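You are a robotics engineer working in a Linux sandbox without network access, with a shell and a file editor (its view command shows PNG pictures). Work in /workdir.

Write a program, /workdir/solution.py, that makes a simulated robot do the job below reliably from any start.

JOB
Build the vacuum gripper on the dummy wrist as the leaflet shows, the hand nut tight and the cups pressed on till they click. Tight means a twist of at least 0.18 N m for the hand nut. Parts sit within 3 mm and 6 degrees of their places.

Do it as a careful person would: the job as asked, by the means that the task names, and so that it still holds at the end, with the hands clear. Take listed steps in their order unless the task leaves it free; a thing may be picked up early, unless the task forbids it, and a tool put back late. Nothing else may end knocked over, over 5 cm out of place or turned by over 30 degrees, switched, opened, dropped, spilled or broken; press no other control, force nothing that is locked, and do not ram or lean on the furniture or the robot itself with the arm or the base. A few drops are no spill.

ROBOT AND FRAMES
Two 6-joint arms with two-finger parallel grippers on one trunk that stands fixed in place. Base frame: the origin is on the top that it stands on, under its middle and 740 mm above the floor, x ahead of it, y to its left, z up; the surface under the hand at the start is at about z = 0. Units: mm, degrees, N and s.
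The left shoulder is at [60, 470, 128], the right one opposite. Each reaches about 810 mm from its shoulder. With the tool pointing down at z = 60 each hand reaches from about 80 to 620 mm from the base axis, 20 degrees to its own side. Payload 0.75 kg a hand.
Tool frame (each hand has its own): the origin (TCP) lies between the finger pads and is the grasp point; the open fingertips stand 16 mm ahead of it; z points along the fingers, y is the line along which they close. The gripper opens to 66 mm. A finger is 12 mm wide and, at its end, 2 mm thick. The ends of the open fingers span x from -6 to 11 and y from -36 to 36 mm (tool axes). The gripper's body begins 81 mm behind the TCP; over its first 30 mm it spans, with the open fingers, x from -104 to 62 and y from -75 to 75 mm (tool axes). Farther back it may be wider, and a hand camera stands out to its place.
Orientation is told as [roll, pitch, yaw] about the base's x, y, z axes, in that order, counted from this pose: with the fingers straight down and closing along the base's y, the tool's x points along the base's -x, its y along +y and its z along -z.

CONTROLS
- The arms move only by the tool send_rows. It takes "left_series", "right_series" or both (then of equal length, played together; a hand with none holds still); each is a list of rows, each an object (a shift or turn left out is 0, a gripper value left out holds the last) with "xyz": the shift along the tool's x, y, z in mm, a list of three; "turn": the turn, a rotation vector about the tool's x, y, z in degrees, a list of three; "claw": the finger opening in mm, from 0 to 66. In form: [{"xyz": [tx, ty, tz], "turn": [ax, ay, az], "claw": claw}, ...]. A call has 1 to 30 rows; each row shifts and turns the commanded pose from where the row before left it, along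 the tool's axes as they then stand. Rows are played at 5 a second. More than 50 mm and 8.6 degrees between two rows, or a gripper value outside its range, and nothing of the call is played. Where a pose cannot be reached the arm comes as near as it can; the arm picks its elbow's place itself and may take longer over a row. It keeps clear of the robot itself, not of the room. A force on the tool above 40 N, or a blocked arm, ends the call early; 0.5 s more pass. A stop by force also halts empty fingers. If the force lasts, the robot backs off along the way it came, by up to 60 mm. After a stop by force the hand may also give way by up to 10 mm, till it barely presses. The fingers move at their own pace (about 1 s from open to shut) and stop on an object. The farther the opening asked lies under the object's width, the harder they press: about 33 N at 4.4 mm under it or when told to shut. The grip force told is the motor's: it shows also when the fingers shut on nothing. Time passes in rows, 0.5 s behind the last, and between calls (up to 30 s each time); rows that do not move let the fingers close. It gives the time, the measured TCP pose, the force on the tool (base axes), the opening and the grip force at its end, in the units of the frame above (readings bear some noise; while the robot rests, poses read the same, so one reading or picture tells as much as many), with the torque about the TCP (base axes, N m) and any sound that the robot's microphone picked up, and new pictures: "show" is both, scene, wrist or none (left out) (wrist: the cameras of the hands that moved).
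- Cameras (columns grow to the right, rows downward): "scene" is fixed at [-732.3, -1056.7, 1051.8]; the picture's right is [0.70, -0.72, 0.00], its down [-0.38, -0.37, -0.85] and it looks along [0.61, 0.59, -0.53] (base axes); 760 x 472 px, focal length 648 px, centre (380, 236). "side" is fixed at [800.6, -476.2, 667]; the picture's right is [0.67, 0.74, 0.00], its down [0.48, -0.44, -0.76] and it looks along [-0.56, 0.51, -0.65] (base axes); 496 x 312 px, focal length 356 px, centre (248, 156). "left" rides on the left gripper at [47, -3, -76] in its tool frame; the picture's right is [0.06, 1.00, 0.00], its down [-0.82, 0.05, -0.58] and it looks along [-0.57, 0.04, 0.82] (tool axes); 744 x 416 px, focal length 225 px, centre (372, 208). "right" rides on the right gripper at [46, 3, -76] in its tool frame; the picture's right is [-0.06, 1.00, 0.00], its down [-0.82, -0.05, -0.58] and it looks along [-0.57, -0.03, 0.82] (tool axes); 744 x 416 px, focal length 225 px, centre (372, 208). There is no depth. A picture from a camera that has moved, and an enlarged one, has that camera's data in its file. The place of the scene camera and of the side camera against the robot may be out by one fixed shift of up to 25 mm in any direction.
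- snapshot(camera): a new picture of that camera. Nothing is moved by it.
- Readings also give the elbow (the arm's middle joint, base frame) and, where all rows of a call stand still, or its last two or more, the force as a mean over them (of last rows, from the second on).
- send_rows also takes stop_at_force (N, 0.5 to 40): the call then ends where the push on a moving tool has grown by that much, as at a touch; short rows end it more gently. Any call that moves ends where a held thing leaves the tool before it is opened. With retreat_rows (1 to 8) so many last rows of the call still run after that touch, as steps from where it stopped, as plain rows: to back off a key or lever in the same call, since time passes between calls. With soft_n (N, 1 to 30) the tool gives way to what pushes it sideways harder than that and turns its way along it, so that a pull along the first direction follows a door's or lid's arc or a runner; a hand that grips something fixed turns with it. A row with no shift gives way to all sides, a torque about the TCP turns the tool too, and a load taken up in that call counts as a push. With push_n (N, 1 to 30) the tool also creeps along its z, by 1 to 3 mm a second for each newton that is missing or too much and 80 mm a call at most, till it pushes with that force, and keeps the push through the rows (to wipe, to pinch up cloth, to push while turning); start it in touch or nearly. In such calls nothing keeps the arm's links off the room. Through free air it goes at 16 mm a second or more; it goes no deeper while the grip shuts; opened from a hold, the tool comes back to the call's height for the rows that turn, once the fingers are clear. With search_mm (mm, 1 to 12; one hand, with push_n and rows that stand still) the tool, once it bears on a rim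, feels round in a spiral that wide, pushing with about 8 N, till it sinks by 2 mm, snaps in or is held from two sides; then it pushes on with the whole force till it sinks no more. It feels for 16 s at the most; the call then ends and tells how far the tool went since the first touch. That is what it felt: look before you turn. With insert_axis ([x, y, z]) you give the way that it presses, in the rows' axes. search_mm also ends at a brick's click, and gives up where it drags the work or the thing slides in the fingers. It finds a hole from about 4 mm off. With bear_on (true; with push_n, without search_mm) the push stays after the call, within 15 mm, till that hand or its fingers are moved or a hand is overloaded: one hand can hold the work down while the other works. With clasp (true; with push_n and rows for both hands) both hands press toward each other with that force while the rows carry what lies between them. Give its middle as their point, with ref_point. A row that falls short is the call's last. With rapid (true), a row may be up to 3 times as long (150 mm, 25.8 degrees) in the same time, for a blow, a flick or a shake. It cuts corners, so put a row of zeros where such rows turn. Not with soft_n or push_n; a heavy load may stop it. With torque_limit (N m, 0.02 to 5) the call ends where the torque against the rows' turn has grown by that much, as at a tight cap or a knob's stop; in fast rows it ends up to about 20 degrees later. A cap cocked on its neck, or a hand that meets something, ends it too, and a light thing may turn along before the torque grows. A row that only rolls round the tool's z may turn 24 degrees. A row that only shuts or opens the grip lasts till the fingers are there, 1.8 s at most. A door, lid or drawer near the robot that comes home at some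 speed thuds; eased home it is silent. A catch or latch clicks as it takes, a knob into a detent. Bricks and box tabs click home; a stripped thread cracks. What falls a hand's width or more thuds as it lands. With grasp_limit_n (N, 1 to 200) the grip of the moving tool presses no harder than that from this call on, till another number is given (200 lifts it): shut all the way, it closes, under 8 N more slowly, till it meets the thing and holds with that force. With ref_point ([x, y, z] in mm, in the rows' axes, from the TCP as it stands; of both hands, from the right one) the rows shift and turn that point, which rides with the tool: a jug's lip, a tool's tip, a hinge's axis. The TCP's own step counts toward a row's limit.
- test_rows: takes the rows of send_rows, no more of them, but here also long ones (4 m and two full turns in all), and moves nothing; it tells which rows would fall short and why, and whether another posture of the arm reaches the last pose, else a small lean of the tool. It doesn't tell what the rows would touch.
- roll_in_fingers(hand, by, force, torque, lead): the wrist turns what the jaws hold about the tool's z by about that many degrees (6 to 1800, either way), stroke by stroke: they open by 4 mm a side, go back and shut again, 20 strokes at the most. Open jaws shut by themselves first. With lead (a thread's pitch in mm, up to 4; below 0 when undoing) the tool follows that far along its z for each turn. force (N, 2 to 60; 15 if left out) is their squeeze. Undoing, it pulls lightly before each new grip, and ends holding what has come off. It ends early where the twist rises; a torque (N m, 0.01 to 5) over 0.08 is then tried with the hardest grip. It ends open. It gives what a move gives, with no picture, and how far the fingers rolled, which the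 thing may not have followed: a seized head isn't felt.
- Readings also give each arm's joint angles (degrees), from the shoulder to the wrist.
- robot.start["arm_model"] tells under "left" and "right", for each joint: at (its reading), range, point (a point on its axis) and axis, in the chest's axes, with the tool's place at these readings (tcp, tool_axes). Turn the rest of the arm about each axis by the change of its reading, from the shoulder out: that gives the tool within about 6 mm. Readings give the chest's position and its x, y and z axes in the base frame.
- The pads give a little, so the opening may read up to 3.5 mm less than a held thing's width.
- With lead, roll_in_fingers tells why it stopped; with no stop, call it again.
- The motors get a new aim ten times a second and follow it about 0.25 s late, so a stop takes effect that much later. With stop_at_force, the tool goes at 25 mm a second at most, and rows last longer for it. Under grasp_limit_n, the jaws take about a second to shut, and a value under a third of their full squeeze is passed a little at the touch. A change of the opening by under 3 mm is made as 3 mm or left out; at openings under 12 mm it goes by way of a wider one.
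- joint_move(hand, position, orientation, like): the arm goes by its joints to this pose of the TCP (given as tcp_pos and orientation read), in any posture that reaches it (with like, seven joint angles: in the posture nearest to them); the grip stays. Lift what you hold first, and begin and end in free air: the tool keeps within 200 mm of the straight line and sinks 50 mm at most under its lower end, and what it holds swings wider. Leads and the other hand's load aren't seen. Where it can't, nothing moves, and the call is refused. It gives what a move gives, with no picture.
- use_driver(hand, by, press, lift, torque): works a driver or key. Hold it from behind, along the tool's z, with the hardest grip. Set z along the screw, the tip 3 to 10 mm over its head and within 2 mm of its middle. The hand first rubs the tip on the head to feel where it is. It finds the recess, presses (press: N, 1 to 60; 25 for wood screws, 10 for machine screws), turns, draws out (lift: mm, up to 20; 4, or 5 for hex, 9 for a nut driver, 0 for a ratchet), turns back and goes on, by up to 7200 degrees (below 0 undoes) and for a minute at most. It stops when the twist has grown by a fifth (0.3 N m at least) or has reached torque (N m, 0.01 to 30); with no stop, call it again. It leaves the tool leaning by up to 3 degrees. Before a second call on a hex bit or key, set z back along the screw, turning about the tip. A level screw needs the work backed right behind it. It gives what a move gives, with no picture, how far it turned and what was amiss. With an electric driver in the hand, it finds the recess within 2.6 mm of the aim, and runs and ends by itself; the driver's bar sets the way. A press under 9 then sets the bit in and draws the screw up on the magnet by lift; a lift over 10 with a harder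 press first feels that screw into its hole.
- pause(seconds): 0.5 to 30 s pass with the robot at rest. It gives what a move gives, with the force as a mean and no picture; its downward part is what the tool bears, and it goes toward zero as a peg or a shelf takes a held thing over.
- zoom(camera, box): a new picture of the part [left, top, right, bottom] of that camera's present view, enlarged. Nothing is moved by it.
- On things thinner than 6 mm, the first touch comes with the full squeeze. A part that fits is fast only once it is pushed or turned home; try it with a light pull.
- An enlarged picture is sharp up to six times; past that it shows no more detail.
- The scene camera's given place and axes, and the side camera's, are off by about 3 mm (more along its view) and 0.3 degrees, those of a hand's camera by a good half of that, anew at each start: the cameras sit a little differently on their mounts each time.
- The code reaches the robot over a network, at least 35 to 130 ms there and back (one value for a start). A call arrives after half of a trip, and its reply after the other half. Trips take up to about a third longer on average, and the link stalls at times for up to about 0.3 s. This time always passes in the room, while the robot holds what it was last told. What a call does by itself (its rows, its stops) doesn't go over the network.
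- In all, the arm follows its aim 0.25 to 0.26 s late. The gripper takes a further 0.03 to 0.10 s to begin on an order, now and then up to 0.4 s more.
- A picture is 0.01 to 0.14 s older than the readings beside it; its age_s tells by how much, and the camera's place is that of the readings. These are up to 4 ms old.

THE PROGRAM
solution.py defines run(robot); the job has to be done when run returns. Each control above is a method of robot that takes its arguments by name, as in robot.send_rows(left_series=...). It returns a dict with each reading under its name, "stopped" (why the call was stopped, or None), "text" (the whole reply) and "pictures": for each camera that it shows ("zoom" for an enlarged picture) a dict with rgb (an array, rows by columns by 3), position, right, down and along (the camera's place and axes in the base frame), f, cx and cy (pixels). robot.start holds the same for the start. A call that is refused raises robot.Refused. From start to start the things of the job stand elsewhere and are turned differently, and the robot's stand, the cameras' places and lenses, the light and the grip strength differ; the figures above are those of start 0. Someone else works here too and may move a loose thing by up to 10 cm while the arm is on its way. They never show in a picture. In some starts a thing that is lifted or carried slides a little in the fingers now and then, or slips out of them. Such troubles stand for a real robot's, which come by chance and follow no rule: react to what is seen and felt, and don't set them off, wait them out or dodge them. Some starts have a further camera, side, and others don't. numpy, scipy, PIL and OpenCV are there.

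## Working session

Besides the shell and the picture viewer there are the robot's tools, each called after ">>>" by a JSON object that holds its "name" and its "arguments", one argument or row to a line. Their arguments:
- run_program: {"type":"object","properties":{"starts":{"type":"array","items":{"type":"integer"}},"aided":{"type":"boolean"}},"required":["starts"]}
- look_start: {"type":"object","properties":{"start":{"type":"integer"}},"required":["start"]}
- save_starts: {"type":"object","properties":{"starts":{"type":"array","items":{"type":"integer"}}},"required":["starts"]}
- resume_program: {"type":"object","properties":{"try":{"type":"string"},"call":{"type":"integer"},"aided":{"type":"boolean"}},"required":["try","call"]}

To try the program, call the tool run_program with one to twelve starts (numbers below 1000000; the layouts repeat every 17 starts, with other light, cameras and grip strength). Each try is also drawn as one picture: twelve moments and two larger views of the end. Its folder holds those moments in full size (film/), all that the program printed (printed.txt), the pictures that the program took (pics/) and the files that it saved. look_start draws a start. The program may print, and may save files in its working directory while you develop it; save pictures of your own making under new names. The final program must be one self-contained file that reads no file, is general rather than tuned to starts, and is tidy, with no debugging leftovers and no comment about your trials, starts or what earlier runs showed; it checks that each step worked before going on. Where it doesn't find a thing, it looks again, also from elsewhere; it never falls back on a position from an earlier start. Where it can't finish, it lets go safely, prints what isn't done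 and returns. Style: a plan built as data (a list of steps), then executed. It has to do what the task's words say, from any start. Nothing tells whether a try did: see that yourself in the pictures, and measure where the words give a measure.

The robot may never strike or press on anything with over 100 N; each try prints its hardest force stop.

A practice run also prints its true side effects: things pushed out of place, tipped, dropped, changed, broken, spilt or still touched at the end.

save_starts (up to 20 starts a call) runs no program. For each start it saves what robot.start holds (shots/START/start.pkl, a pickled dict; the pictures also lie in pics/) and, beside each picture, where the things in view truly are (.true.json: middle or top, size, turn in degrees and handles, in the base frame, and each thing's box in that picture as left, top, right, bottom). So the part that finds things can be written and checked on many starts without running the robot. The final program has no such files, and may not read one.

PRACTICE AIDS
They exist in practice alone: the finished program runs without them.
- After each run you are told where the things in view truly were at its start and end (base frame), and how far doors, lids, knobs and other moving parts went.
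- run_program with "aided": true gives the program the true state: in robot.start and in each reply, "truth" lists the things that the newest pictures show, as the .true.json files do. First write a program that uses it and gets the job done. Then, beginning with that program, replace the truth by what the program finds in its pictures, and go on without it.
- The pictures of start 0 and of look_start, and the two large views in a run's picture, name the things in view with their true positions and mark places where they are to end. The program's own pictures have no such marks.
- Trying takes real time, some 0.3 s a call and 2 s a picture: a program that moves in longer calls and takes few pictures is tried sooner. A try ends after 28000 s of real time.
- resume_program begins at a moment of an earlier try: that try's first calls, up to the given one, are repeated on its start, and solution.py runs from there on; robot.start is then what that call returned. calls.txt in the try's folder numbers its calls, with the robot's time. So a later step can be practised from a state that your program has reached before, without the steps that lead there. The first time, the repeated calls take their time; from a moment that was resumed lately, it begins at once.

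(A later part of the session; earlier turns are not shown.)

```bash
cd /workdir; cat dev/p7_job.py
```

```text
# ---------------------------------------------------------------- the job

ORDER = ([(ADAPTER, 0.0), (MANIFOLD, 0.0)] + [(STEM, x) for x in SOCKETS] + [(STRIP, 0.0), (NUT, 0.0)]
         + [(CUP, x) for x in SOCKETS])
LEANS = (0, 10, 20, 28, 36, 44)
ROLL_END = 155.0
TIGHT = 0.3

Move = collections.namedtuple("Move", "thing arm pick place cost room")


def still(rows):
    return [{}] * rows


def wound_back(side, T):
    """The pose with the last joint turned back for a whole stroke."""
    return T @ turn(z=-ROLL_END - inverse(side, T)[5])


def plumb(T):
    return pose(swing(T[:3, 2], -UP) @ T[:3, :3], T[:3, 3])


def cheapest(moves):
    return min(filter(None, moves), key=lambda move: move.cost, default=None)


class Job(Bench):

    # ------------------------------------------------------------ choosing a grip

    def repeats(self, T):
        """How often about this hand pose has been tried already."""
        return sum(np.less(apart(T, before), (15, 20)).all() for before in self.tried)

    def best_hold(self, arm, kind, X, grip, cloud, rise):
        """The cheapest hand pose for a part at X that can go straight up by rise: cost, room, pose."""
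        options = []
        for spin in range(0, 360, 15 if kind.round and not lies(X) else 180):
            T = X @ turn(z=spin) @ grip
            low, high = posture(arm.side, T), posture(arm.side, shift(z=rise) @ T)
            if low is not None and high is not None and tilt_of(T) > 115:
                stretch = max(48 - min(low[2], high[2]), 0) + max(20 - min(low[4], high[4]), 0)
                options.append((0.15 * stretch + 0.03 * abs(low[3]) + 0.006 * abs(low[5]) + 3 * self.repeats(T), T))
        best = (math.inf, -math.inf, None)
        cloud = cloud[np.abs(cloud - X[:3, 3] - 100 * UP).max(1) < 300]
        for cost, T in sorted(options, key=lambda option: option[0]):
            if cost > best[0]:
                break
            room = room_along(climb(arm.side, T, 24.0), kind.opening, cloud)
            cost += 0.06 * max(14 - room, 0) ** 2
            if room >= 1 and cost < best[0]:
                best = cost, room, T
        return best

    def plan_move(self, thing, X, rise=20.0, mounted=None, leans=LEANS):
        """The cheapest arm and grip that take a thing from where it is to X, or None."""
        kind, best = thing.kind, None
        cloud = self.obstacles(thing, mounted)
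        above = apply(inv(thing.X), cloud[cloud[:, 2] > thing.cloud[:, 2].max()])
        if thing.upright and kind.shape.distance(above * (1, 1, 0.05)) < 1:
            return None
        tilts = tilt_of(thing.X), tilt_of(X)
        if max(tilts) > 30:
            leans = [np.mean(tilts) + more for more in (0, -5, 5, -10, 10)]
        ways = (0, 90) if kind is ADAPTER else (0,)
        for across, lean, sign, arm in itertools.product(ways, leans, (1, -1), self.arms):
            slants = [abs(tilt - lean) for tilt in tilts]
            depth = min(kind.deepest(thing.X, slants[0]), kind.deepest(X, slants[1]))
            cost = 0.025 * (sum(slants) + 2 * across)
            if depth < 0.5 or lean == 0 > sign or best and cost > best.cost:
                continue
            grip = turn(z=across) @ kind.grip(sign * lean, depth)
            taking, room, pick = self.best_hold(arm, kind, thing.X, grip, cloud, 20)
            if pick is None or best and cost + taking > best.cost:
                continue
            putting, _, place = self.best_hold(arm, kind, X, grip, cloud, rise)
            if place is not None and not (best and cost + taking + putting > best.cost):
                best = Move(thing, arm, pick, place, cost + taking + putting, room)
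        return best

    def plan_mount(self, thing, x, mounted=None, leaning=False):
        """A round part is fitted with plumb fingers if at all possible: a leaning wrist gives way under a push."""
        kind = thing.kind
        if not thing.upright:
            return None
        leans = LEANS if not kind.round or leaning and kind is not NUT else (0,)
        move = self.plan_move(thing, self.seat(kind, x), kind.lift + 16, mounted, leans)
        return move._replace(place=wound_back(move.arm.side, move.place)) if move and kind is NUT else move

    def choose(self, kind, x):
        """The best loose part for this place; looks for one, or stands one up within reach, if need be."""
        for _ in range(5):
            loose = [thing for thing in self.things if thing.kind is kind]
            move = cheapest(self.plan_mount(thing, x) for thing in loose)
            if not loose:
                self.survey((kind,))
            elif move or not any(self.move_aside(thing, x) for thing in loose):
                move = move or cheapest(self.plan_mount(thing, x, leaning=True) for thing in loose)
                if move:
                    return move
                self.make_room(loose[0])
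        raise Trouble("no %s was found within reach" % kind.name)

    # ------------------------------------------------------------ taking a part and putting it down

    def take(self, move):
        arm, thing, kind = move.arm, move.thing, move.thing.kind
        in_hand = inv(move.pick) @ thing.X
        self.tried.append(move.pick)
        self.use(arm)
        arm.claw(kind.opening)
        self.travel(arm, raised(arm.side, move.pick, thing.cloud[:, 2].max() - move.pick[2, 3] + FINGERTIP + 22))
        was = thing.middle
        there = self.recheck(arm, thing)
        if not there or np.linalg.norm(thing.middle - was) > 6 + move.room / 2:
            if not there:
                self.things.remove(thing)
                self.look_round(arm, kind, was)
            raise Trouble("the %s is no longer where it was" % kind.name)
        grip = thing.X @ inv(in_hand)
        over = raised(arm.side, grip, arm.T[2, 3] - grip[2, 3] - 8)
        arm.follow(arm.line(over) + arm.line(shift(z=10) @ grip, 8.0, over))
        arm.sink(grip, (4, 0))
        arm.settle(grip, in_hand @ shift(z=kind.grip_z), (1.5, 1.5, 1.2, 1.2, 2.0), 2)
        if arm.force[2] > 7:
            arm.ease()
        arm.held, arm.in_hand = thing, inv(arm.T) @ thing.X
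        self.things.remove(thing)
        arm.claw(0)
        if not self.grips(arm):
            raise Trouble("the %s was not gripped" % kind.name)
        arm.rise(15)

    def grips(self, arm):
        kind = arm.held.kind
        return (0.45 if kind is CUP else 0.7) * kind.width - 2 < arm.gap < kind.width + 2

    def tool_for(self, arm, X, like):
        """The tool pose that brings the held part to X, spun about the part's axis to be near the pose like."""
        spin = yaw_of(inv(X) @ like @ arm.in_hand)
        return X @ turn(z=spin if arm.held.kind.round else 180 * round(spin / 180)) @ inv(arm.in_hand)

    def let_go(self, arm, rise, opening=None):
        arm.claw(opening or arm.held.kind.opening)
        arm.held = None
        arm.rise(rise)

    def set_down(self, arm, X, place):
        """Stand the held part on the table at X."""
        thing = arm.held
        self.travel(arm, raised(arm.side, place, 30))
        self.sight_held(arm)
        goal = self.tool_for(arm, X, place)
        arm.sink(goal, (12, 5))
        arm.settle(goal, arm.in_hand, (4, 4, 1, 1, 3), 2)
        arm.lower(goal, force=7)
        arm.ease()
        thing.X = shift(*(arm.T @ arm.in_hand - X)[:2, 3]) @ X
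        self.leave(arm)

    def leave(self, arm, opening=None):
        """Let go of a part that rests on the table, and see where it has come to be."""
        thing = arm.held
        self.let_go(arm, thing.cloud[:, 2].max() + 15, opening)
        self.things.append(thing)
        if not self.recheck(arm, thing):
            self.things.remove(thing)
            self.look_round(arm, thing.kind, thing.middle)

    def bare_spots(self, thing):
        """Places on the table with room for this thing, the handiest first."""
        cloud = self.obstacles(thing, ORDER)
        spots = np.array(list(itertools.product(range(120, 421, 20), range(-360, 361, 20))), float)
        room = cKDTree(cloud[cloud[:, 2] < 150, :2]).query(spots)[0] - thing.kind.size[0] / 2
        cost = (np.linalg.norm(spots - thing.X[:2, 3], axis=1) + 8 * np.maximum(60 - room, 0)
                + np.linalg.norm(spots - self.reckoning.wrist()[:2, 3], axis=1))
        return [spots[k] for k in np.argsort(cost) if room[k] > min(25, room.max() - 5)]

    def move_aside(self, thing, x):
        """Move a part to a bare spot, and upright or one step nearer to that, so that it can go on to its place."""
        kind, spots = thing.kind, self.bare_spots(thing)
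        goals = [standing(*spot, yaw_of(thing.X)) for spot in spots[:120:3] if tilt_of(thing.X) < 150]
        if not thing.upright:
            goals = goals[::3] + [standing(*spot, yaw) @ kind.rests[1]
                                  for spot in spots[:90:9] for yaw in range(0, 360, 45)]
        best = None
        for number, X in enumerate(goals):
            if best and best[0] < 0.15 * number + 1:
                break
            move = self.plan_move(thing, X)
            if move is None:
                continue
            was, thing.X = thing.X, X
            if thing.upright:
                onward = self.plan_mount(thing, x, ORDER[:ORDER.index((kind, x))])
            else:
                onward = self.plan_move(thing, standing(*thing.middle[:2]))
            thing.X = was
            if onward and onward.room > (10 if kind.round and not lies(X) else 2):
                cost = move.cost + onward.cost + 0.15 * number
                best = best if best and best[0] < cost else (cost, move, X)
        if best:
            _, move, X = best
            self.take(move)
            self.set_down(move.arm, X, move.place)
        return bool(best)

    def next_place(self, thing):
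        """The nearest of the free places for this kind of part."""
        free = [x for kind, x in ORDER if kind is thing.kind and (kind, x) not in self.mounted]
        return min(free, key=lambda x: np.linalg.norm(self.seat(thing.kind, x)[:3, 3] - thing.middle))

    def ways_out(self, thing, cloud):
        """Free ways along the table for a part, at right angles to jaws that can close on it: cost, heading, shift."""
        kind = thing.kind
        cloud = cloud[cloud[:, 2] > thing.cloud[:, 2].min() + 5]
        others = cKDTree(cloud[:, :2])
        least = min(kind.shape.distance(apply(inv(shift(z=4) @ thing.X), cloud)), 0) - 2
        for heading in yaw_of(thing.X) + np.arange(0, 360, 15 if kind.round else 90 if kind is ADAPTER else 180):
            for far in range(15, 181, 15):
                way = rot_z(heading)[:, 0] * far
                if kind.shape.distance(apply(inv(shift(*way + 4 * UP) @ thing.X), cloud)) < least:
                    break
                rim, middle = (others.query((points + way)[:, :2])[0].min() for points in (thing.cloud, [thing.middle]))
                if far % 30 == 0 and rim > 8 and in_work_area(thing.middle + way):
                    yield 0.02 * far + 0.1 * (max(40 - rim, 0) + max(75 - middle, 0)), heading, way

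    def plan_draw(self, thing):
        """The best way to reach in low for a part, or for a bar's end, and draw it out: arm, pose, opening, shift."""
        kind, best = thing.kind, (math.inf, None)
        cloud = self.obstacles(thing)
        cloud = cloud[np.abs(cloud - thing.middle).max(1) < 450]
        for cost, heading, way in sorted(self.ways_out(thing, cloud), key=lambda option: option[0]):
            opening = min(np.ptp(thing.cloud @ rot_z(heading)[:, 1]) + 14, 66)
            ends = (0, 40, 80) if kind.size[0] > 150 else (0,)
            for end, lean, flip, arm in itertools.product(ends, (0, 15, 30, 40, 48), (1, -1), self.arms):
                at = apply(thing.X, (end * np.sign(way @ thing.X[:3, 0]), 0, kind.shape.middle))
                depth = min(5, (at[2] - 1.5 - 6 * math.sin(math.radians(lean))) / math.cos(math.radians(lean)))
                T = hand_at(*at, heading + 90 + 90 * flip, flip * lean) @ shift(-kind.pad, 0, depth - FINGERTIP)
                path = [shift(*way * s + 4 * UP) @ T for s in np.linspace(0, 1, 6)]
                total = cost + 0.02 * lean + 3 * self.repeats(T)
                if total > best[0] or depth < -1 or any(posture(arm.side, P, 2) is None for P in path):
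                    continue
                room = room_along([T] + path + climb(arm.side, path[-1], 24.0), opening, cloud)
                total += 0.06 * max(10 - room, 0) ** 2
                if room >= 1 and total < best[0]:
                    best = total, (arm, T, opening, way)
        return best[1]

    def draw_out(self, thing):
        """Draw a part that cannot be lifted where it is into the open; whether there was a way."""
        plan = self.plan_draw(thing)
        if plan is None:
            return False
        arm, grip, opening, way = plan
        self.tried.append(grip)
        self.use(arm)
        arm.claw(opening)
        self.travel(arm, shift(*way + 15 * UP) @ grip)
        arm.sink(shift(*way) @ grip, (8, 4))
        arm.slide(shift(z=4) @ grip, 8.0, free=False)
        arm.sink(grip, (0,), free=False)
        arm.held, arm.in_hand = thing, inv(arm.T) @ thing.X
        self.things.remove(thing)
        arm.claw(0)
        arm.slide(shift(z=4) @ grip, 4.0, free=False)
        arm.slide(shift(*way + 4 * UP) @ grip, 8.0, free=False)
        down = shift(*way - thing.cloud[:, 2].min() * UP)
        arm.lower(down @ grip, force=7)
        arm.ease()
        thing.X = down @ thing.X
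        self.leave(arm, opening)
        return True

    def make_room(self, thing):
        """Move a small neighbour away from a part that the hand cannot get at, or else draw the part out."""
        def gap(other):
            return thing.kind.shape.distance(apply(inv(thing.X), other.cloud))

        near = sorted((t for t in self.things if t.kind.round and t is not thing and gap(t) < 45), key=gap)
        if not any(self.move_aside(t, self.next_place(t)) for t in near) and not self.draw_out(thing):
            self.things = [t for t in self.things if t.kind is REST]
            self.survey()
            raise Trouble("the %s cannot be reached" % thing.kind.name)

    def clear_site(self):
        """Move away the small parts that the build would come to overhang or crowd."""
        def in_the_way(thing):
            along, across, _ = np.abs(apply(inv(self.reckoning.wrist()), thing.cloud)).min(0)
            return thing.kind.round and along < 125 and across < 32

        for _ in range(8):
            if not any(self.move_aside(t, self.next_place(t)) for t in self.things[:] if in_the_way(t)):
                return

    # ------------------------------------------------------------ fitting a part

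    def height(self, arm, goal):
        """How far the held part is above its seat."""
        return (arm.T @ arm.in_hand)[2, 3] - (goal @ arm.in_hand)[2, 3]

    def astray(self, arm, goal):
        """How far the held part is beside its seat."""
        return np.linalg.norm(((arm.T - goal) @ arm.in_hand)[:2, 3])

    def line_up(self, move, x):
        """Bring the part just over its first touch, by sight; the tool's pose with the part seated."""
        arm, kind = move.arm, move.thing.kind
        view_from = shift(z=kind.lift + 18) @ self.tool_for(arm, self.seat(kind, x), move.place)
        if not kind.round:
            aside = self.reckoning.wrist()[:3, 1] * (kind.width / 2 + 38)
            view_from = shift(*aside * -np.sign(aside[0])) @ view_from
        self.travel(arm, raised(arm.side, view_from, 0))
        if not self.sight_held(arm) or tilt_of(move.place @ arm.in_hand) > (8 if kind is NUT else 12):
            raise Trouble("the %s has shifted in the fingers" % kind.name)
        X = self.sight_site(arm, x)
        entry = apply(X, (x, 0, kind.seat + kind.lift))
        goal = self.tool_for(arm, standing(*entry[:2], yaw_of(X), entry[2] - kind.lift), move.place)
        arm.slide(shift(z=kind.lift + 18) @ goal)
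        arm.sink(goal, kind.lift + np.array([12, 7, 4]))
        arm.settle(goal, arm.in_hand, (0.8, 0.8, 1.0, 1.0, 0.7))
        return goal

    def slip_on(self, arm, goal, play):
        """Lower the part lightly, and feel for the hole where it stops; whether it came within play of its seat."""
        kind = arm.held.kind
        arm.lower(goal, kind.lift - 5)
        if self.height(arm, goal) > play:
            arm.press(9, still(3), search_mm=3)
        if not kind.round and play < self.height(arm, goal) < kind.lift - 6:
            up = arm.T[:3, :3].T @ UP
            arm.press(7, [{"turn": (up * a).tolist()} for a in [0.5] * 6 + [-0.5] * 12 + [0.5] * 6 + [0] * 6])
        return self.height(arm, goal) < play and self.astray(arm, goal) < 4.5

    def click_on(self, arm, goal):
        """Push the held cup harder and harder till it clicks or the fingers slide; whether it is on its stem."""
        if not self.slip_on(arm, goal, 3.5):
            return False
        on_stem = (arm.T @ arm.in_hand - goal @ arm.in_hand)[:2, 3]
        for force in (12, 18, 23, 28):
            if not arm.heard and self.height(arm, goal) > -6 and self.astray(arm, goal) < 6:
                arm.bear(shift(*on_stem, self.height(arm, goal)) @ goal, arm.in_hand, force)
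        arm.ease()
        if arm.heard:
            return True
        return self.sight_held(arm) and self.astray(arm, goal) < 4 and tilt_of(arm.T @ arm.in_hand) < 8

    def press_cup(self, arm, X):
        """Press with the fingertips on a cup that sits on its stem, till it clicks."""
        tip = shift(CUP.pad, 0, FINGERTIP)
        goal = pose(plumb(arm.T)[:3, :3], apply(X, (0, 0, CUP.size[2]))) @ inv(tip)
        arm.claw(14)
        self.travel(arm, shift(z=18) @ goal)
        arm.sink(goal, (10, 4))
        arm.settle(goal, tip, (1, 1, 1, 1, 5))
        arm.lower(goal)
        for force in (16, 22, 27, 32):
            if not arm.heard and arm.over(goal) > -8:
                arm.bear(shift(z=arm.over(goal)) @ goal, tip, force)
        arm.ease()
        arm.rise(30)
        arm.claw(CUP.opening)

    def start_nut(self, arm, goal, feel):
        """Set the nut on the stud and give it a first turn; whether it then holds against a light pull."""
        arm.lower(goal)
        if feel:
            arm.press(4, still(3), search_mm=2)
            arm.sink(arm.T, (-5,), free=False)
        arm.roll(ROLL_END)
        before = self.height(arm, goal)
        arm.slide(shift(z=7) @ arm.T, 2.0, free=False)
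        return self.height(arm, goal) - before < 4

    def sits(self, kind, x, X):
        """Whether a part at X is at its place; the nut may still be high on the stud."""
        off = (X - self.seat(kind, x)) @ (0, 0, kind.shape.middle, 1)
        return math.hypot(*off[:2]) < 4.5 and off[2] < (10 if kind is NUT else 3.5) and tilt_of(X) < 6

    def mount(self, kind, x):
        """Take a part, fit it at its place, let go and see that it sits."""
        move = self.choose(kind, x)
        arm = move.arm
        self.take(move)
        for attempt in range(6):
            goal = self.line_up(move, x)
            arm.heard = ""
            if kind is NUT:
                on = self.start_nut(arm, goal, attempt % 2)
            else:
                on = self.click_on(arm, goal) if kind is CUP else self.slip_on(arm, goal, 2.5)
            arm.ease()
            if on:
                break
            arm.rise(kind.lift + 20 - self.height(arm, goal))
        else:
            raise Trouble("the %s does not go on" % kind.name)
        self.let_go(arm, kind.size[2] + 20)
        X = self.sight_seated(arm, kind, x)
        if X is not None and kind is CUP and not arm.heard:
            self.press_cup(arm, X)
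            X = self.sight_seated(arm, kind, x)
        if X is not None and not self.sits(kind, x, X):
            self.sight_site(arm, x, [(kind.shape, X)])
            X = self.sight_seated(arm, kind, x)
        if X is None:
            self.look_round(arm, kind, self.seat(kind, x)[:3, 3])
            raise Trouble("the %s is not at its place" % kind.name)
        if not self.sits(kind, x, X) or kind is CUP and not arm.heard:
            self.things.append(Thing(kind, X))
            raise Trouble("the %s does not sit right" % kind.name)
        self.mounted.append((kind, x))

    def turn_nut(self, arm, at):
        """Run the nut down stroke by stroke, then turn on in small steps till it is tight."""
        snug = False
        for _ in range(16):
            arm.roll(-ROLL_END)
            for _ in range(2):
                if np.linalg.norm(arm.T[:3, 3] - at) > 2.2:
                    arm.slide(pose(plumb(arm.T)[:3, :3], at), 3.0)
            arm.claw(0)
            if abs(arm.gap - NUT.width) > 5:
                raise Trouble("the hand nut is not between the fingers")
            if snug or arm.roll(ROLL_END, 16.0, torque_limit=0.12):
                twists = [0.0]
                while len(twists) < 30 and arm.aim[5] < ROLL_END + 10:
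                    arm.roll(arm.aim[5] + 3)
                    twists.append(arm.twisting())
                    if min(twists[-2:]) > TIGHT:
                        return
            snug = arm.twisting() > 0.12
            arm.claw(NUT.opening)
        raise Trouble("the hand nut does not get tight")

    def tighten(self):
        """Screw the started nut down till it is tight, and see that it then sits on the strip."""
        if (NUT, 0) not in self.mounted:
            self.mount(NUT, 0.0)
        cloud, grip = self.obstacles(mounted=ORDER[:ORDER.index((NUT, 0))]), NUT.grip(0, 3.0)
        holds = [(self.best_hold(arm, NUT, self.seat(NUT, 0), grip, cloud, 25), arm) for arm in self.arms]
        (_, _, T), arm = min(holds, key=lambda hold: hold[0][0])
        self.use(arm)
        arm.claw(NUT.opening)
        self.travel(arm, raised(arm.side, wound_back(arm.side, T), 36))
        X = self.sight_seated(arm, NUT, 0)
        if X is None:
            self.mounted.remove((NUT, 0))
            raise Trouble("the hand nut is not on the stud")
        T = wound_back(arm.side, pose(T[:3, :3], (*X[:2, 3], T[2, 3])))
        self.travel(arm, shift(z=22) @ T)
        arm.sink(T, (10, 4, 0))
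        self.turn_nut(arm, T[:3, 3])
        arm.ease()
        arm.claw(NUT.opening)
        arm.rise(38)
        self.sight_site(arm, 0)
        X = self.sight_seated(arm, NUT, 0)
        if X is None or X[2, 3] > NUT.seat + 2.5:
            raise Trouble("the hand nut is not down on the strip")

    # ------------------------------------------------------------ after trouble

    def put_away(self, arm):
        """Put the held part on a bare spot: upright or, failing that, as it hangs in the fingers."""
        thing, kind = arm.held, arm.held.kind
        self.sight_held(arm)
        hanging = pose(TOOL_DOWN) @ arm.in_hand
        lowest = min(apply(hanging, kind.shape.cloud)[:, 2].min(), -FINGERTIP - 2)
        cloud, spots = self.obstacles(), self.bare_spots(thing)[:200:4]
        for rest, spot in itertools.product((np.eye(4), shift(z=-lowest) @ hanging), spots):
            for yaw in (yaw_of(thing.X),) if kind.size[0] > 150 else (0, 45, 90, 135):
                X = standing(*spot, yaw) @ rest
                place = self.best_hold(arm, kind, X, inv(arm.in_hand), cloud, 30)[2]
                if place is not None:
                    return self.set_down(arm, X, place)
        raise Trouble("there is no room to put the %s down" % kind.name)

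    def recover(self):
        """Get the working hand empty and clear."""
        arm = self.busy
        if arm is None:
            return
        arm.rest()
        thing, at = arm.held, arm.T[:3, 3]
        up = max(CARRY_HEIGHT - 30 - at[2], 5)
        if thing is None:
            if arm.squeezing:
                arm.claw(min(arm.gap + 14, 66))
        elif self.grips(arm):
            arm.rise(up)
            self.put_away(arm)
        else:
            self.let_go(arm, up)
            self.look_round(arm, thing.kind, at)

    def clear_hands(self):
        for arm in sorted(self.arms, key=lambda a: a is not self.busy):
            self.park(arm)


Step = collections.namedtuple("Step", "name action arguments")


def fitting(kind, x=0.0):
    return Step("fit the %s" % kind.name + (" at %+.0f mm" % x if x else ""), Job.mount, (kind, x))


PLAN = [Step("find the dummy wrist", Job.calibrate, ()),
        Step("find the leaflet", Job.find_leaflet, ()),
        Step("find the parts", Job.survey, ()),
        Step("clear the site", Job.clear_site, ()),
        fitting(ADAPTER),
        fitting(MANIFOLD),
        *[fitting(STEM, x) for x in SOCKETS],
        fitting(STRIP),
        fitting(NUT),
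        Step("tighten the hand nut", Job.tighten, ()),
        *[fitting(CUP, x) for x in SOCKETS],
        Step("clear the hands", Job.clear_hands, ())]


def carry_out(job, step, tries=6):
    """Do a step, starting it afresh after trouble; whether it got done."""
    troubled = False
    for _ in range(tries):
        try:
            if troubled:
                job.recover()
            step.action(job, *step.arguments)
            return True
        except (Trouble, job.robot.Refused) as trouble:
            print("%s: %s" % (step.name, trouble))
            troubled = True
    return False


def run(robot):
    job = Job(robot)
    for number, step in enumerate(PLAN):
        if not carry_out(job, step):
            carry_out(job, Step("let go", Job.recover, ()), 2)
            carry_out(job, PLAN[-1], 2)
            print("Not done:", "; ".join(left.name for left in PLAN[number:-1]))
            return
    print("The vacuum gripper is built.")
```

```bash
cd /workdir; cat dev/p6_job.py dev/p5_eyes.py
```

```text
# ---------------------------------------------------------------- the bench: what stands where, and getting about

CARRY_HEIGHT = 190.0
SURVEY = ((230, -24), (250, -8), (270, 9), (290, 26))


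def hand_at(x, y, z, yaw=0.0, lean=0.0):
    return standing(x, y, yaw, z) @ turn(y=-lean) @ pose(TOOL_DOWN)


def clearance(T, gap, cloud):
    """The room that the hand has at this pose; its body needs more than the fingers, most at the arms' feet."""
    near = apply(inv(T), cloud[np.abs(cloud - T[:3, 3] + 90 * T[:3, 2]).max(1) < 175])
    x, y, z = apply(T, BODY.cloud).T
    feet = min(np.hypot(np.hypot(x - a, y - b), np.maximum(z - 110, 0)).min() for a, b, _ in SHOULDER.values())
    return min(hand_shape(round(gap)).distance(near), BODY.distance(near) - 5, z.min() - 5,
               np.interp(feet, (98, 118, 218), (0, 2, 102)))


def room_along(poses, gap, cloud):
    """The least room that the hand has on a way, as far as it gets."""
    room = math.inf
    for T in poses:
        room = min(room, clearance(T, gap, cloud))
        if room < 1:
            break
    return room


def climb(side, T, step=18.0):
    """Poses from T straight up to the carrying height."""
    height = max(CARRY_HEIGHT - T[2, 3], 0)
    poses = [raised(side, T, h) for h in np.linspace(0, height, math.ceil(height / step) + 1)[1:]]
    return [T] + [P for P in poses if P is not None]


def assembled(mounted):
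    """The dummy wrist with these parts on it, as one shape."""
    shape = Shape(25, 2.0).add(WRIST.shape)
    for kind, x in mounted:
        shape.add(kind.shape, x, kind.seat)
    return shape


class Bench:
    def __init__(self, robot):
        self.robot, self.reckoning = robot, Reckoning()
        self.arms = [Arm(robot, side, self.reckoning) for side in ("left", "right")]
        self.things, self.mounted, self.wrist_found, self.leaflet = [], [], False, None
        self.tint, self.busy, self.tried = {}, None, []

    def seat(self, kind, x):
        return self.reckoning.wrist() @ shift(x, 0, kind.seat)

    def build(self, mounted=None):
        return assembled(self.mounted if mounted is None else mounted), self.reckoning.wrist()

    def landmark(self, place):
        """What a part at this place has to fit, and what else may hide it: the strip has too much play to go by."""
        top = [(kind, x) for kind, x in self.mounted if kind not in (ADAPTER, STRIP)]
        shape = Shape(80, 1.0) if top else Shape(40, 1.5)
        shape.add(WRIST.shape if not top or place == 0 and (STRIP, 0) in self.mounted else STUD)
        for kind, x in top:
            shape.add(kind.shape, x, kind.seat)
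        return shape, [(kind.shape, self.seat(kind, x)) for kind, x in self.mounted if (kind, x) not in top]

    def scenery(self):
        robot = [(POLE, np.eye(4))] + [(ARM_FOOT, shift(*shoulder[:2])) for shoulder in SHOULDER.values()]
        return robot + ([(LEAFLET, self.leaflet)] if self.leaflet is not None else [])

    def obstacles(self, but=None, mounted=None):
        shapes = self.scenery() + [self.build(mounted)] + [(t.kind.shape, t.X) for t in self.things if t is not but]
        return np.vstack([apply(X, shape.cloud) for shape, X in shapes])

    def screens(self, arm, but=None):
        """What may hide a loose thing from this arm's camera."""
        return [arm.hand(), self.build()] + [(t.kind.shape, t.X) for t in self.things if t is not but and t.kind.round]

    def use(self, arm):
        """Make room for this arm."""
        if self.busy not in (None, arm):
            self.park(self.busy)
        self.busy = arm

    def park(self, arm):
        y = SHOULDER[arm.side][1]
        self.travel(arm, hand_at(270, 0.85 * y, 280, -0.04 * y))

    def travel(self, arm, goal):
        """Up, across by the joints (round the tall things if need be) and down."""
        arm.reading_for(goal)
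        if np.linalg.norm((goal - arm.T)[:2, 3]) < 25 and apart(goal, arm.T)[1] < 15:
            return arm.slide(goal, 18.0)
        up = [arm.reading_for(T) for T in climb(arm.side, arm.T)]
        down = [arm.reading_for(T) for T in climb(arm.side, goal)[::-1]]
        tall = np.vstack([apply(X, shape.cloud) for shape, X in self.scenery()])
        offsets, best = self.reckoning.offsets(arm.side), None
        for pull in (0, 15, 30, 45):
            via = (up[-1] + down[0]) / 2 + pull * np.array([0, -1, 0.8, 0, 0.2, 0])
            across = [a + (b - a) * s for a, b in ((up[-1], via), (via, down[0])) for s in np.linspace(0, 1, 7)[1:]]
            room = min(self.room(arm, forward(arm.side, q + offsets), tall) for q in across[1:-2])
            if best is None or room > best[0]:
                best = room, via
            if room > 25:
                break
        arm.follow(up[1:] + [best[1]] + down, pace=0.9)

    def room(self, arm, T, cloud):
        room = clearance(T, arm.gap, cloud)
        if arm.held is not None:
            room = min(room, arm.held.kind.shape.distance(apply(inv(T @ arm.in_hand), cloud)))
        return room

    def hover(self, arm, at, back, z, yaw=0.0, lean=0.0):
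        """Hold the hand over a spot, drawn back toward its shoulder; whether the arm can."""
        out = unit((at - SHOULDER[arm.side]) * (1, 1, 0))
        heading = math.degrees(math.atan2(out[1], out[0]))
        T = raised(arm.side, hand_at(*(at - back * out)[:2], z, heading + yaw, lean), 0)
        tall = np.vstack([apply(X, shape.cloud) for shape, X in self.scenery()])
        if T is None or posture(arm.side, T) is None or clearance(T, 66, tall) < 15:
            return False
        self.travel(arm, T)
        return True

    # ------------------------------------------------------------ looking

    def find_wrist(self, arm):
        """Find the dummy wrist from above, with a camera whose pose is still rough."""
        for x, lean in ((250, -2), (230, -18), (280, 14), (200, -30)):
            self.travel(arm, hand_at(x, math.copysign(150, SHOULDER[arm.side][1]), 300, 0, lean))
            view = arm.look()
            self.tint.setdefault(arm.side, table_tint(view, [arm.hand()]))
            found = []
            for pixels, _ in blobs(view, self.tint[arm.side], WRIST, open_ground(view, [arm.hand()])):
                guesses = [X for z in (-15, 10) for X in guesses_from(view, pixels, WRIST, shift(z=z))]
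                found.append(locate(view, WRIST.shape, guesses, 25, (30, 30, 30, 6, 6, 8), [arm.hand()]))
            for rough in sorted(found, key=lambda f: -f.score)[:2]:
                close = arm.look(apply(rough.X, WRIST.shape.cloud), 15)
                fit = locate(close, WRIST.shape, [rough.X], 8, (20, 20, 30, 6, 6, 6), [arm.hand()])
                if fit.score < GOOD_FIT:
                    continue
                towards = self.reckoning.x[32] if self.wrist_found else 90
                fit.X = fit.X @ turn(z=180 * (abs(wrap(yaw_of(fit.X) - towards)) > 90))
                if not self.wrist_found:
                    self.reckoning.x[30:] = fit.X[0, 3], fit.X[1, 3], yaw_of(fit.X)
                if self.reckoning.observe(arm, close, WRIST.shape, fit):
                    self.wrist_found = True
                    return
        raise Trouble("the dummy wrist was not found")

    def sight_build(self, arm, view, place=0.0, reach=6.0, wide=1.0, screens=()):
        """Fit the build in this picture and correct the reckoning by it; its pose, or None."""
        (shape, others), X = self.landmark(place), self.reckoning.wrist()
        others += [arm.hand(), *screens] + ([(arm.held.kind.shape, arm.T @ arm.in_hand)] if arm.held else [])
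        fit = locate(view, shape, [X], reach, wide * np.array([4, 4, 3, 1, 1, 1]), others)
        if fit.score > GOOD_FIT and self.reckoning.observe(arm, view, shape, fit):
            return fit.X
        return None

    def sight_site(self, arm, x, screens=()):
        """The pose of the build, from a close look around this place on it."""
        shape, X = self.build()
        view = arm.look(apply(X, shape.cloud[np.abs(shape.cloud[:, 0] - x) < 60]), 8)
        seen = self.sight_build(arm, view, x, screens=screens)
        return X if seen is None else seen

    def calibrate(self):
        """Show each hand's camera the dummy wrist from several postures."""
        for arm in sorted(self.arms, key=lambda a: -abs(a.T[1, 3])):
            self.park(arm)
            arm.rest()
        for arm in self.arms:
            self.use(arm)
            self.find_wrist(arm)
            seen = 0
            for stance in ((60, 220, 0, 10), (30, 190, 70, 0), (30, 190, -70, 0), (90, 150, 0, 35), (0, 170, 0, 0)):
                if self.hover(arm, self.reckoning.wrist()[:3, 3], *stance):
                    view = arm.look(apply(self.reckoning.wrist(), WRIST.shape.cloud), 20)
                    seen += self.sight_build(arm, view, reach=25, wide=3) is not None
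            if seen < 2:
                raise Trouble("the dummy wrist was not seen well enough")

    def find_leaflet(self):
        guesses = [standing(x, y, yaw) for y in range(-350, 351, 70) for x in range(380, 621, 40)
                   for yaw in range(-24, 25, 8)]
        guesses.sort(key=lambda X: abs(X[1, 3]))
        for arm, y, lean in itertools.product(self.arms[::-1], (70, 200), (44, 34)):
            self.use(arm)
            self.travel(arm, hand_at(220, math.copysign(y, SHOULDER[arm.side][1]), 320, 0, lean))
            fit = locate(arm.look(), LEAFLET, guesses, 45, (40, 40, 6, 1, 1, 6), [arm.hand()], keep=6)
            if fit.score > 0.5:
                self.leaflet = standing(fit.X[0, 3], fit.X[1, 3], yaw_of(fit.X))
                return

    def fit_part(self, arm, view, kind, guesses, reach, spread, others, shape=None, **options):
        """Fit a part by its edges and by its colour."""
        shape, share = shape or kind.shape, COLOURS[kind.colour][-1]
        masks = [colour_mask(view, self.tint[arm.side], kind.colour, gloss) for gloss in (0, 1)]

        def judge(X):
            return min(colour_match(view, masks, shape, X, arm.hand()) / share, 1.0) if share else 1.0

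        return locate(view, shape, guesses, reach, spread, others, judge=judge, **options)

    def known(self, colour, at):
        return any(t.kind.colour == colour and np.linalg.norm((t.middle - at)[:2]) < 18 + t.kind.size[0] / 4
                   for t in self.things)

    def identify(self, arm, view, pixels, kind, reach, levels):
        """Fit a thing to a patch of a picture, in an enlarged one, in each way that it can rest at these levels."""
        best, close = Fit(None), None
        for level, rest in itertools.product(levels, kind.rests):
            guesses = guesses_from(view, pixels, kind, rest, level)
            close = close or arm.look(apply(guesses[0], kind.shape.cloud), reach + 5)
            spread = (reach, reach, 5, 1.5, 1.5, 6)
            fit = self.fit_part(arm, close, kind, guesses, reach, spread, self.screens(arm), level=True)
            X = shift(z=-level) @ fit.X
            fit.score -= 0.03 * max(unrest(X, kind.nearest_rest(X)) - 5, 0)
            best = max(best, fit, key=lambda f: f.score)
            if best.score > 0.8:
                break
        return best

    def scan(self, arm, kinds, on_build=False):
        """Add the things of these kinds that this arm's camera sees on the table and, if asked, on the build."""
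        view, passed, levels = arm.look(), [self.build()], [0.0]
        if on_build:
            passed = [(kind.shape, self.seat(kind, x)) for kind, x in self.mounted if kind in kinds]
            passed += [self.build([])] * (STRIP in kinds)
            levels += [PLATE] + sorted({kind.seat + kind.size[2] for kind, _ in self.mounted if kind is not ADAPTER})
        ground = open_ground(view, [arm.hand()] + passed + self.scenery())
        for kind in kinds:
            for pixels, whole in blobs(view, self.tint[arm.side], kind, ground):
                points = on_level(view, pixels, 15)
                if self.known(kind.colour, (points.min(0) + points.max(0)) / 2):
                    continue
                fit = self.identify(arm, view, pixels, kind, 20 if whole else 45, levels)
                thing = Thing(kind, fit.X)
                if fit.score > (GOOD_FIT if whole and not on_build else 0.7) and not self.known(kind.colour, thing.middle):
                    self.things.append(thing)
                    if kind is STRIP and fit.X[2, 3] > 7 and not any(t.kind is REST for t in self.things):
                        self.things.append(Thing(REST, fit.X @ inv(STRIP.rests[0])))

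    def survey(self, kinds=KINDS):
        for arm in sorted(self.arms, key=lambda a: a is not self.busy):
            self.use(arm)
            for x, lean in SURVEY:
                self.travel(arm, hand_at(x, math.copysign(200, SHOULDER[arm.side][1]), 300, 0, lean))
                self.scan(arm, kinds)

    def look_round(self, arm, kind, at):
        """Look for a thing that is not where it was, from above that spot and then from all sides of the build."""
        count, site = len(self.things), self.reckoning.wrist()[:3, 3]
        for stance in ((40, 250, 0, 10), (40, 230, 90, 10), (40, 230, -90, 10)):
            if len(self.things) == count and self.hover(arm, at, *stance):
                self.scan(arm, (kind,))
        for stance in ((110, 220, 0, 25), (0, 230, 90, 10), (0, 230, -90, 10), (-70, 230, 0, -10)):
            if len(self.things) == count and self.hover(arm, site, *stance):
                self.scan(arm, (kind,), on_build=True)

    def recheck(self, arm, thing):
        """Look closely at a thing under the hand and correct its place; whether it is still there."""
        kind, others = thing.kind, self.screens(arm, thing)
        view = arm.look(thing.cloud, 14)
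        about = shift(*thing.middle)
        guesses = [about @ turn(z=a) @ inv(about) @ thing.X for a in (0, -3, 3)[:1 if kind.round else 3]]
        fit = self.fit_part(arm, view, kind, guesses, 14, (14, 14, 5, 1.5, 1.5, 6), others, level=True)
        if fit.score < GOOD_FIT:
            return False
        level = kind.nearest_rest(fit.X)[2, 3]
        free = refine(view, kind.shape, fit.X, (5, 5, 10, 4, 4, 4), others, reaches=(0.7, 0.5))
        thing.X = fit.X
        off_plate = WRIST.shape.distance(apply(inv(self.reckoning.wrist()), thing.cloud)) > 5
        if (off_plate and free.score > GOOD_FIT and tilt_of(free.X) < 3 and abs(free.X[2, 3] - level) < 4
                and self.reckoning.observe(arm, view, kind.shape, free, level)):
            middle = apply(free.X, (0, 0, kind.shape.middle))
            thing.X = standing(*middle[:2], yaw_of(free.X), middle[2] - kind.shape.middle)
        return True

    def sight_held(self, arm):
        """Look how the part sits in the fingers: as it was taken, slid down or swung; whether it is seen there."""
        kind, X = arm.held.kind, arm.T @ arm.in_hand
        if kind.round:
            X = X @ turn(z=math.degrees(math.atan2(arm.in_hand[1, 1], arm.in_hand[1, 0])) - 90)
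        shapes = [Squashed(kind.shape, (1, y, 1)) for y in np.arange(1.0, 0.55, -0.06)] if kind is CUP else [kind.shape]
        slid = [shift(z=-down) @ X for down in (4, 8, 12)]
        swung = [X @ shift(z=kind.grip_z) @ turn(y=a) @ shift(z=-kind.grip_z) for a in range(-80, 81, 8)]
        spread, best = (3, 2, 3, 1.5, 4, 1.5), Fit(None)
        for guesses, reach, keep in (([X], 6, 3), (slid, 8, 5), (swung, 18, 6)):
            view = arm.look(apply(guesses[len(guesses) // 2], kind.shape.cloud), reach + 1)
            for shape in shapes:
                fit = self.fit_part(arm, view, kind, guesses, reach, spread, [arm.hand()], shape, keep=keep)
                best = max(best, fit, key=lambda f: f.score)
            if best.score > 0.7:
                break
        if best.score > GOOD_FIT:
            arm.in_hand = inv(arm.T) @ best.X
        return best.score > GOOD_FIT

    def sight_seated(self, arm, kind, x):
        """The pose of a part that was let go at its place, or None."""
        for stance, reach in ((None, 5), ((30, 200, 0, 10), 15), ((30, 200, 80, 10), 15), ((30, 200, -80, 10), 15)):
            if stance is None or self.hover(arm, self.seat(kind, x)[:3, 3], *stance):
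                X = self.seat(kind, x)
                view = arm.look(apply(X, kind.shape.cloud), reach + 7)
                guesses = [shift(z=z) @ X for z in np.arange(0, kind.lift if stance or kind is NUT else 1, 6)]
                rest = self.build([part for part in self.mounted if part != (kind, x)])
                fit = self.fit_part(arm, view, kind, guesses, reach, (3, 3, 5, 3, 3, 3), [arm.hand(), rest])
                if fit.score > GOOD_FIT:
                    return fit.X
        return None


# ---------------------------------------------------------------- finding things

# hue (degrees) and strength of each colour, counted from the table's own, and how much of a part shows it
COLOURS = {"green": (135, 190, 0.4, 9, 0.88), "brass": (67, 92, 0.5, 9, 0.5), "orange": (25, 64, 0.55, 9, 0.72),
           "red": (-20, 16, 0.4, 9, 0.85), "blue": (-150, -108, 0.42, 9, 0.72), "grey": (-150, -60, 0.08, 0.4, 0)}
GOOD_FIT = 0.6


def chroma(view):
    logs = np.log(view.smooth + 12)
    return logs[..., :2] - logs[..., 1:]


def on_level(view, pixels, z):
    """Where the lines of sight through these pixels come down to that height."""
    rays = view.rays(pixels) @ view.T[:3, :3].T
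    return view.T[:3, 3] + rays * ((z - view.T[2, 3]) / np.minimum(rays[..., 2:], -1e-3))


def in_work_area(points):
    return (np.abs(points[..., 0] - 280) < 380) & (np.abs(points[..., 1]) < 640)


def hidden(view, points, others, grow=1.0):
    hit = np.zeros(len(points), bool)
    for shape, X in others:
        hit |= shape.hides(apply(inv(X), points), apply(inv(X), view.T[:3, 3]), grow)
    return hit


def open_ground(view, others, stride=4):
    """A coarse mask of the pixels that look at the work area."""
    grid = np.stack(np.meshgrid(np.arange(0, view.w, stride), np.arange(0, view.h, stride)), -1) + (stride - 1) / 2
    points = on_level(view, grid.reshape(-1, 2), 0.0)
    free = (in_work_area(points) & ~hidden(view, points, others)).reshape(grid.shape[:2])
    return np.repeat(np.repeat(free, stride, 0), stride, 1)[:view.h, :view.w]


def table_tint(view, others):
    return np.median(chroma(view)[open_ground(view, others)], axis=0)


def colour_mask(view, tint, colour, gloss=0.0):
    """The pixels of that colour; with gloss, also those that a highlight has made paler."""
    a, b = np.moveaxis(chroma(view) - tint, 2, 0)
    low, high, weak, strong, _ = COLOURS[colour]
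    strength = np.hypot(a, b)
    hue = wrap(np.degrees(np.arctan2(b, a)) - (low + high) / 2)
    return (np.abs(hue) < (high - low) / 2 + 18 * gloss) & (strength > weak * (1 - 0.4 * gloss)) & (strength < strong)


def colour_match(view, masks, shape, X, hand):
    """How well a fitted shape and the coloured patch at its place cover each other, from 0 to 1."""
    rim = view.project(apply(inv(view.T) @ X, shape.outline(apply(inv(X), view.T[:3, 3]), 4.0)[0]))
    margin = 0.12 * np.ptp(rim, axis=0)
    ticks = np.linspace(rim.min(0) - margin, rim.max(0) + margin, 50)
    pixels = np.stack(np.meshgrid(*ticks.T), -1).reshape(-1, 2)
    pixels = pixels[view.inside(pixels, 0)].astype(int)
    far = apply(view.T, 2000 * view.rays(pixels))
    free = ~hidden(view, far, [hand])
    covered = hidden(view, far[free], [(shape, X)], 0.0)
    plain, glossy = (mask[pixels[free, 1], pixels[free, 0]] for mask in masks)
    return (covered & glossy).sum() / max((covered | plain).sum(), 1)


def blobs(view, tint, kind, ground):
    """Patches of a kind's colour and about its size: their pixels, and whether they are seen whole."""
    mask = (colour_mask(view, tint, kind.colour) & ground).astype(np.uint8)
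    if kind.colour == "grey":
        mask = cv2.morphologyEx(mask, cv2.MORPH_OPEN, np.ones((4, 4), np.uint8))
    count, labels = cv2.connectedComponents(cv2.morphologyEx(mask, cv2.MORPH_CLOSE, np.ones((3, 3), np.uint8)))
    edge = cv2.erode(ground.astype(np.uint8), np.ones((5, 5), np.uint8), borderValue=0) == 0
    for label in range(1, count):
        rows, columns = np.nonzero(labels == label)
        if len(rows) < 8:
            continue
        pixels = np.c_[columns, rows]
        length = max(cv2.minAreaRect(on_level(view, pixels, 15)[:, :2].astype(np.float32))[1])
        least = 0.35 * min(kind.size) if kind.round else 0.6 * max(kind.size)
        if least < length < 1.5 * max(kind.size) + 30:
            yield pixels, not edge[rows, columns].any()


def guesses_from(view, pixels, kind, rest, level=0.0):
    """Poses in that way of resting, on a surface at that level, which might have given this patch."""
    points = on_level(view, pixels, level + min(Thing(kind, rest).middle[2], 20))
    (x, y), (a, b), angle = cv2.minAreaRect(points[:, :2].astype(np.float32))
    if kind.round:
        yaws = range(0, 360, 15) if lies(rest) else [0]
    else:
        yaws = angle + 90 * (b > a) + np.array([-4, 0, 4]) if kind.size[0] > 150 else range(0, 180, 9)
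    return [standing(x, y, yaw, level) @ rest for yaw in yaws]
```

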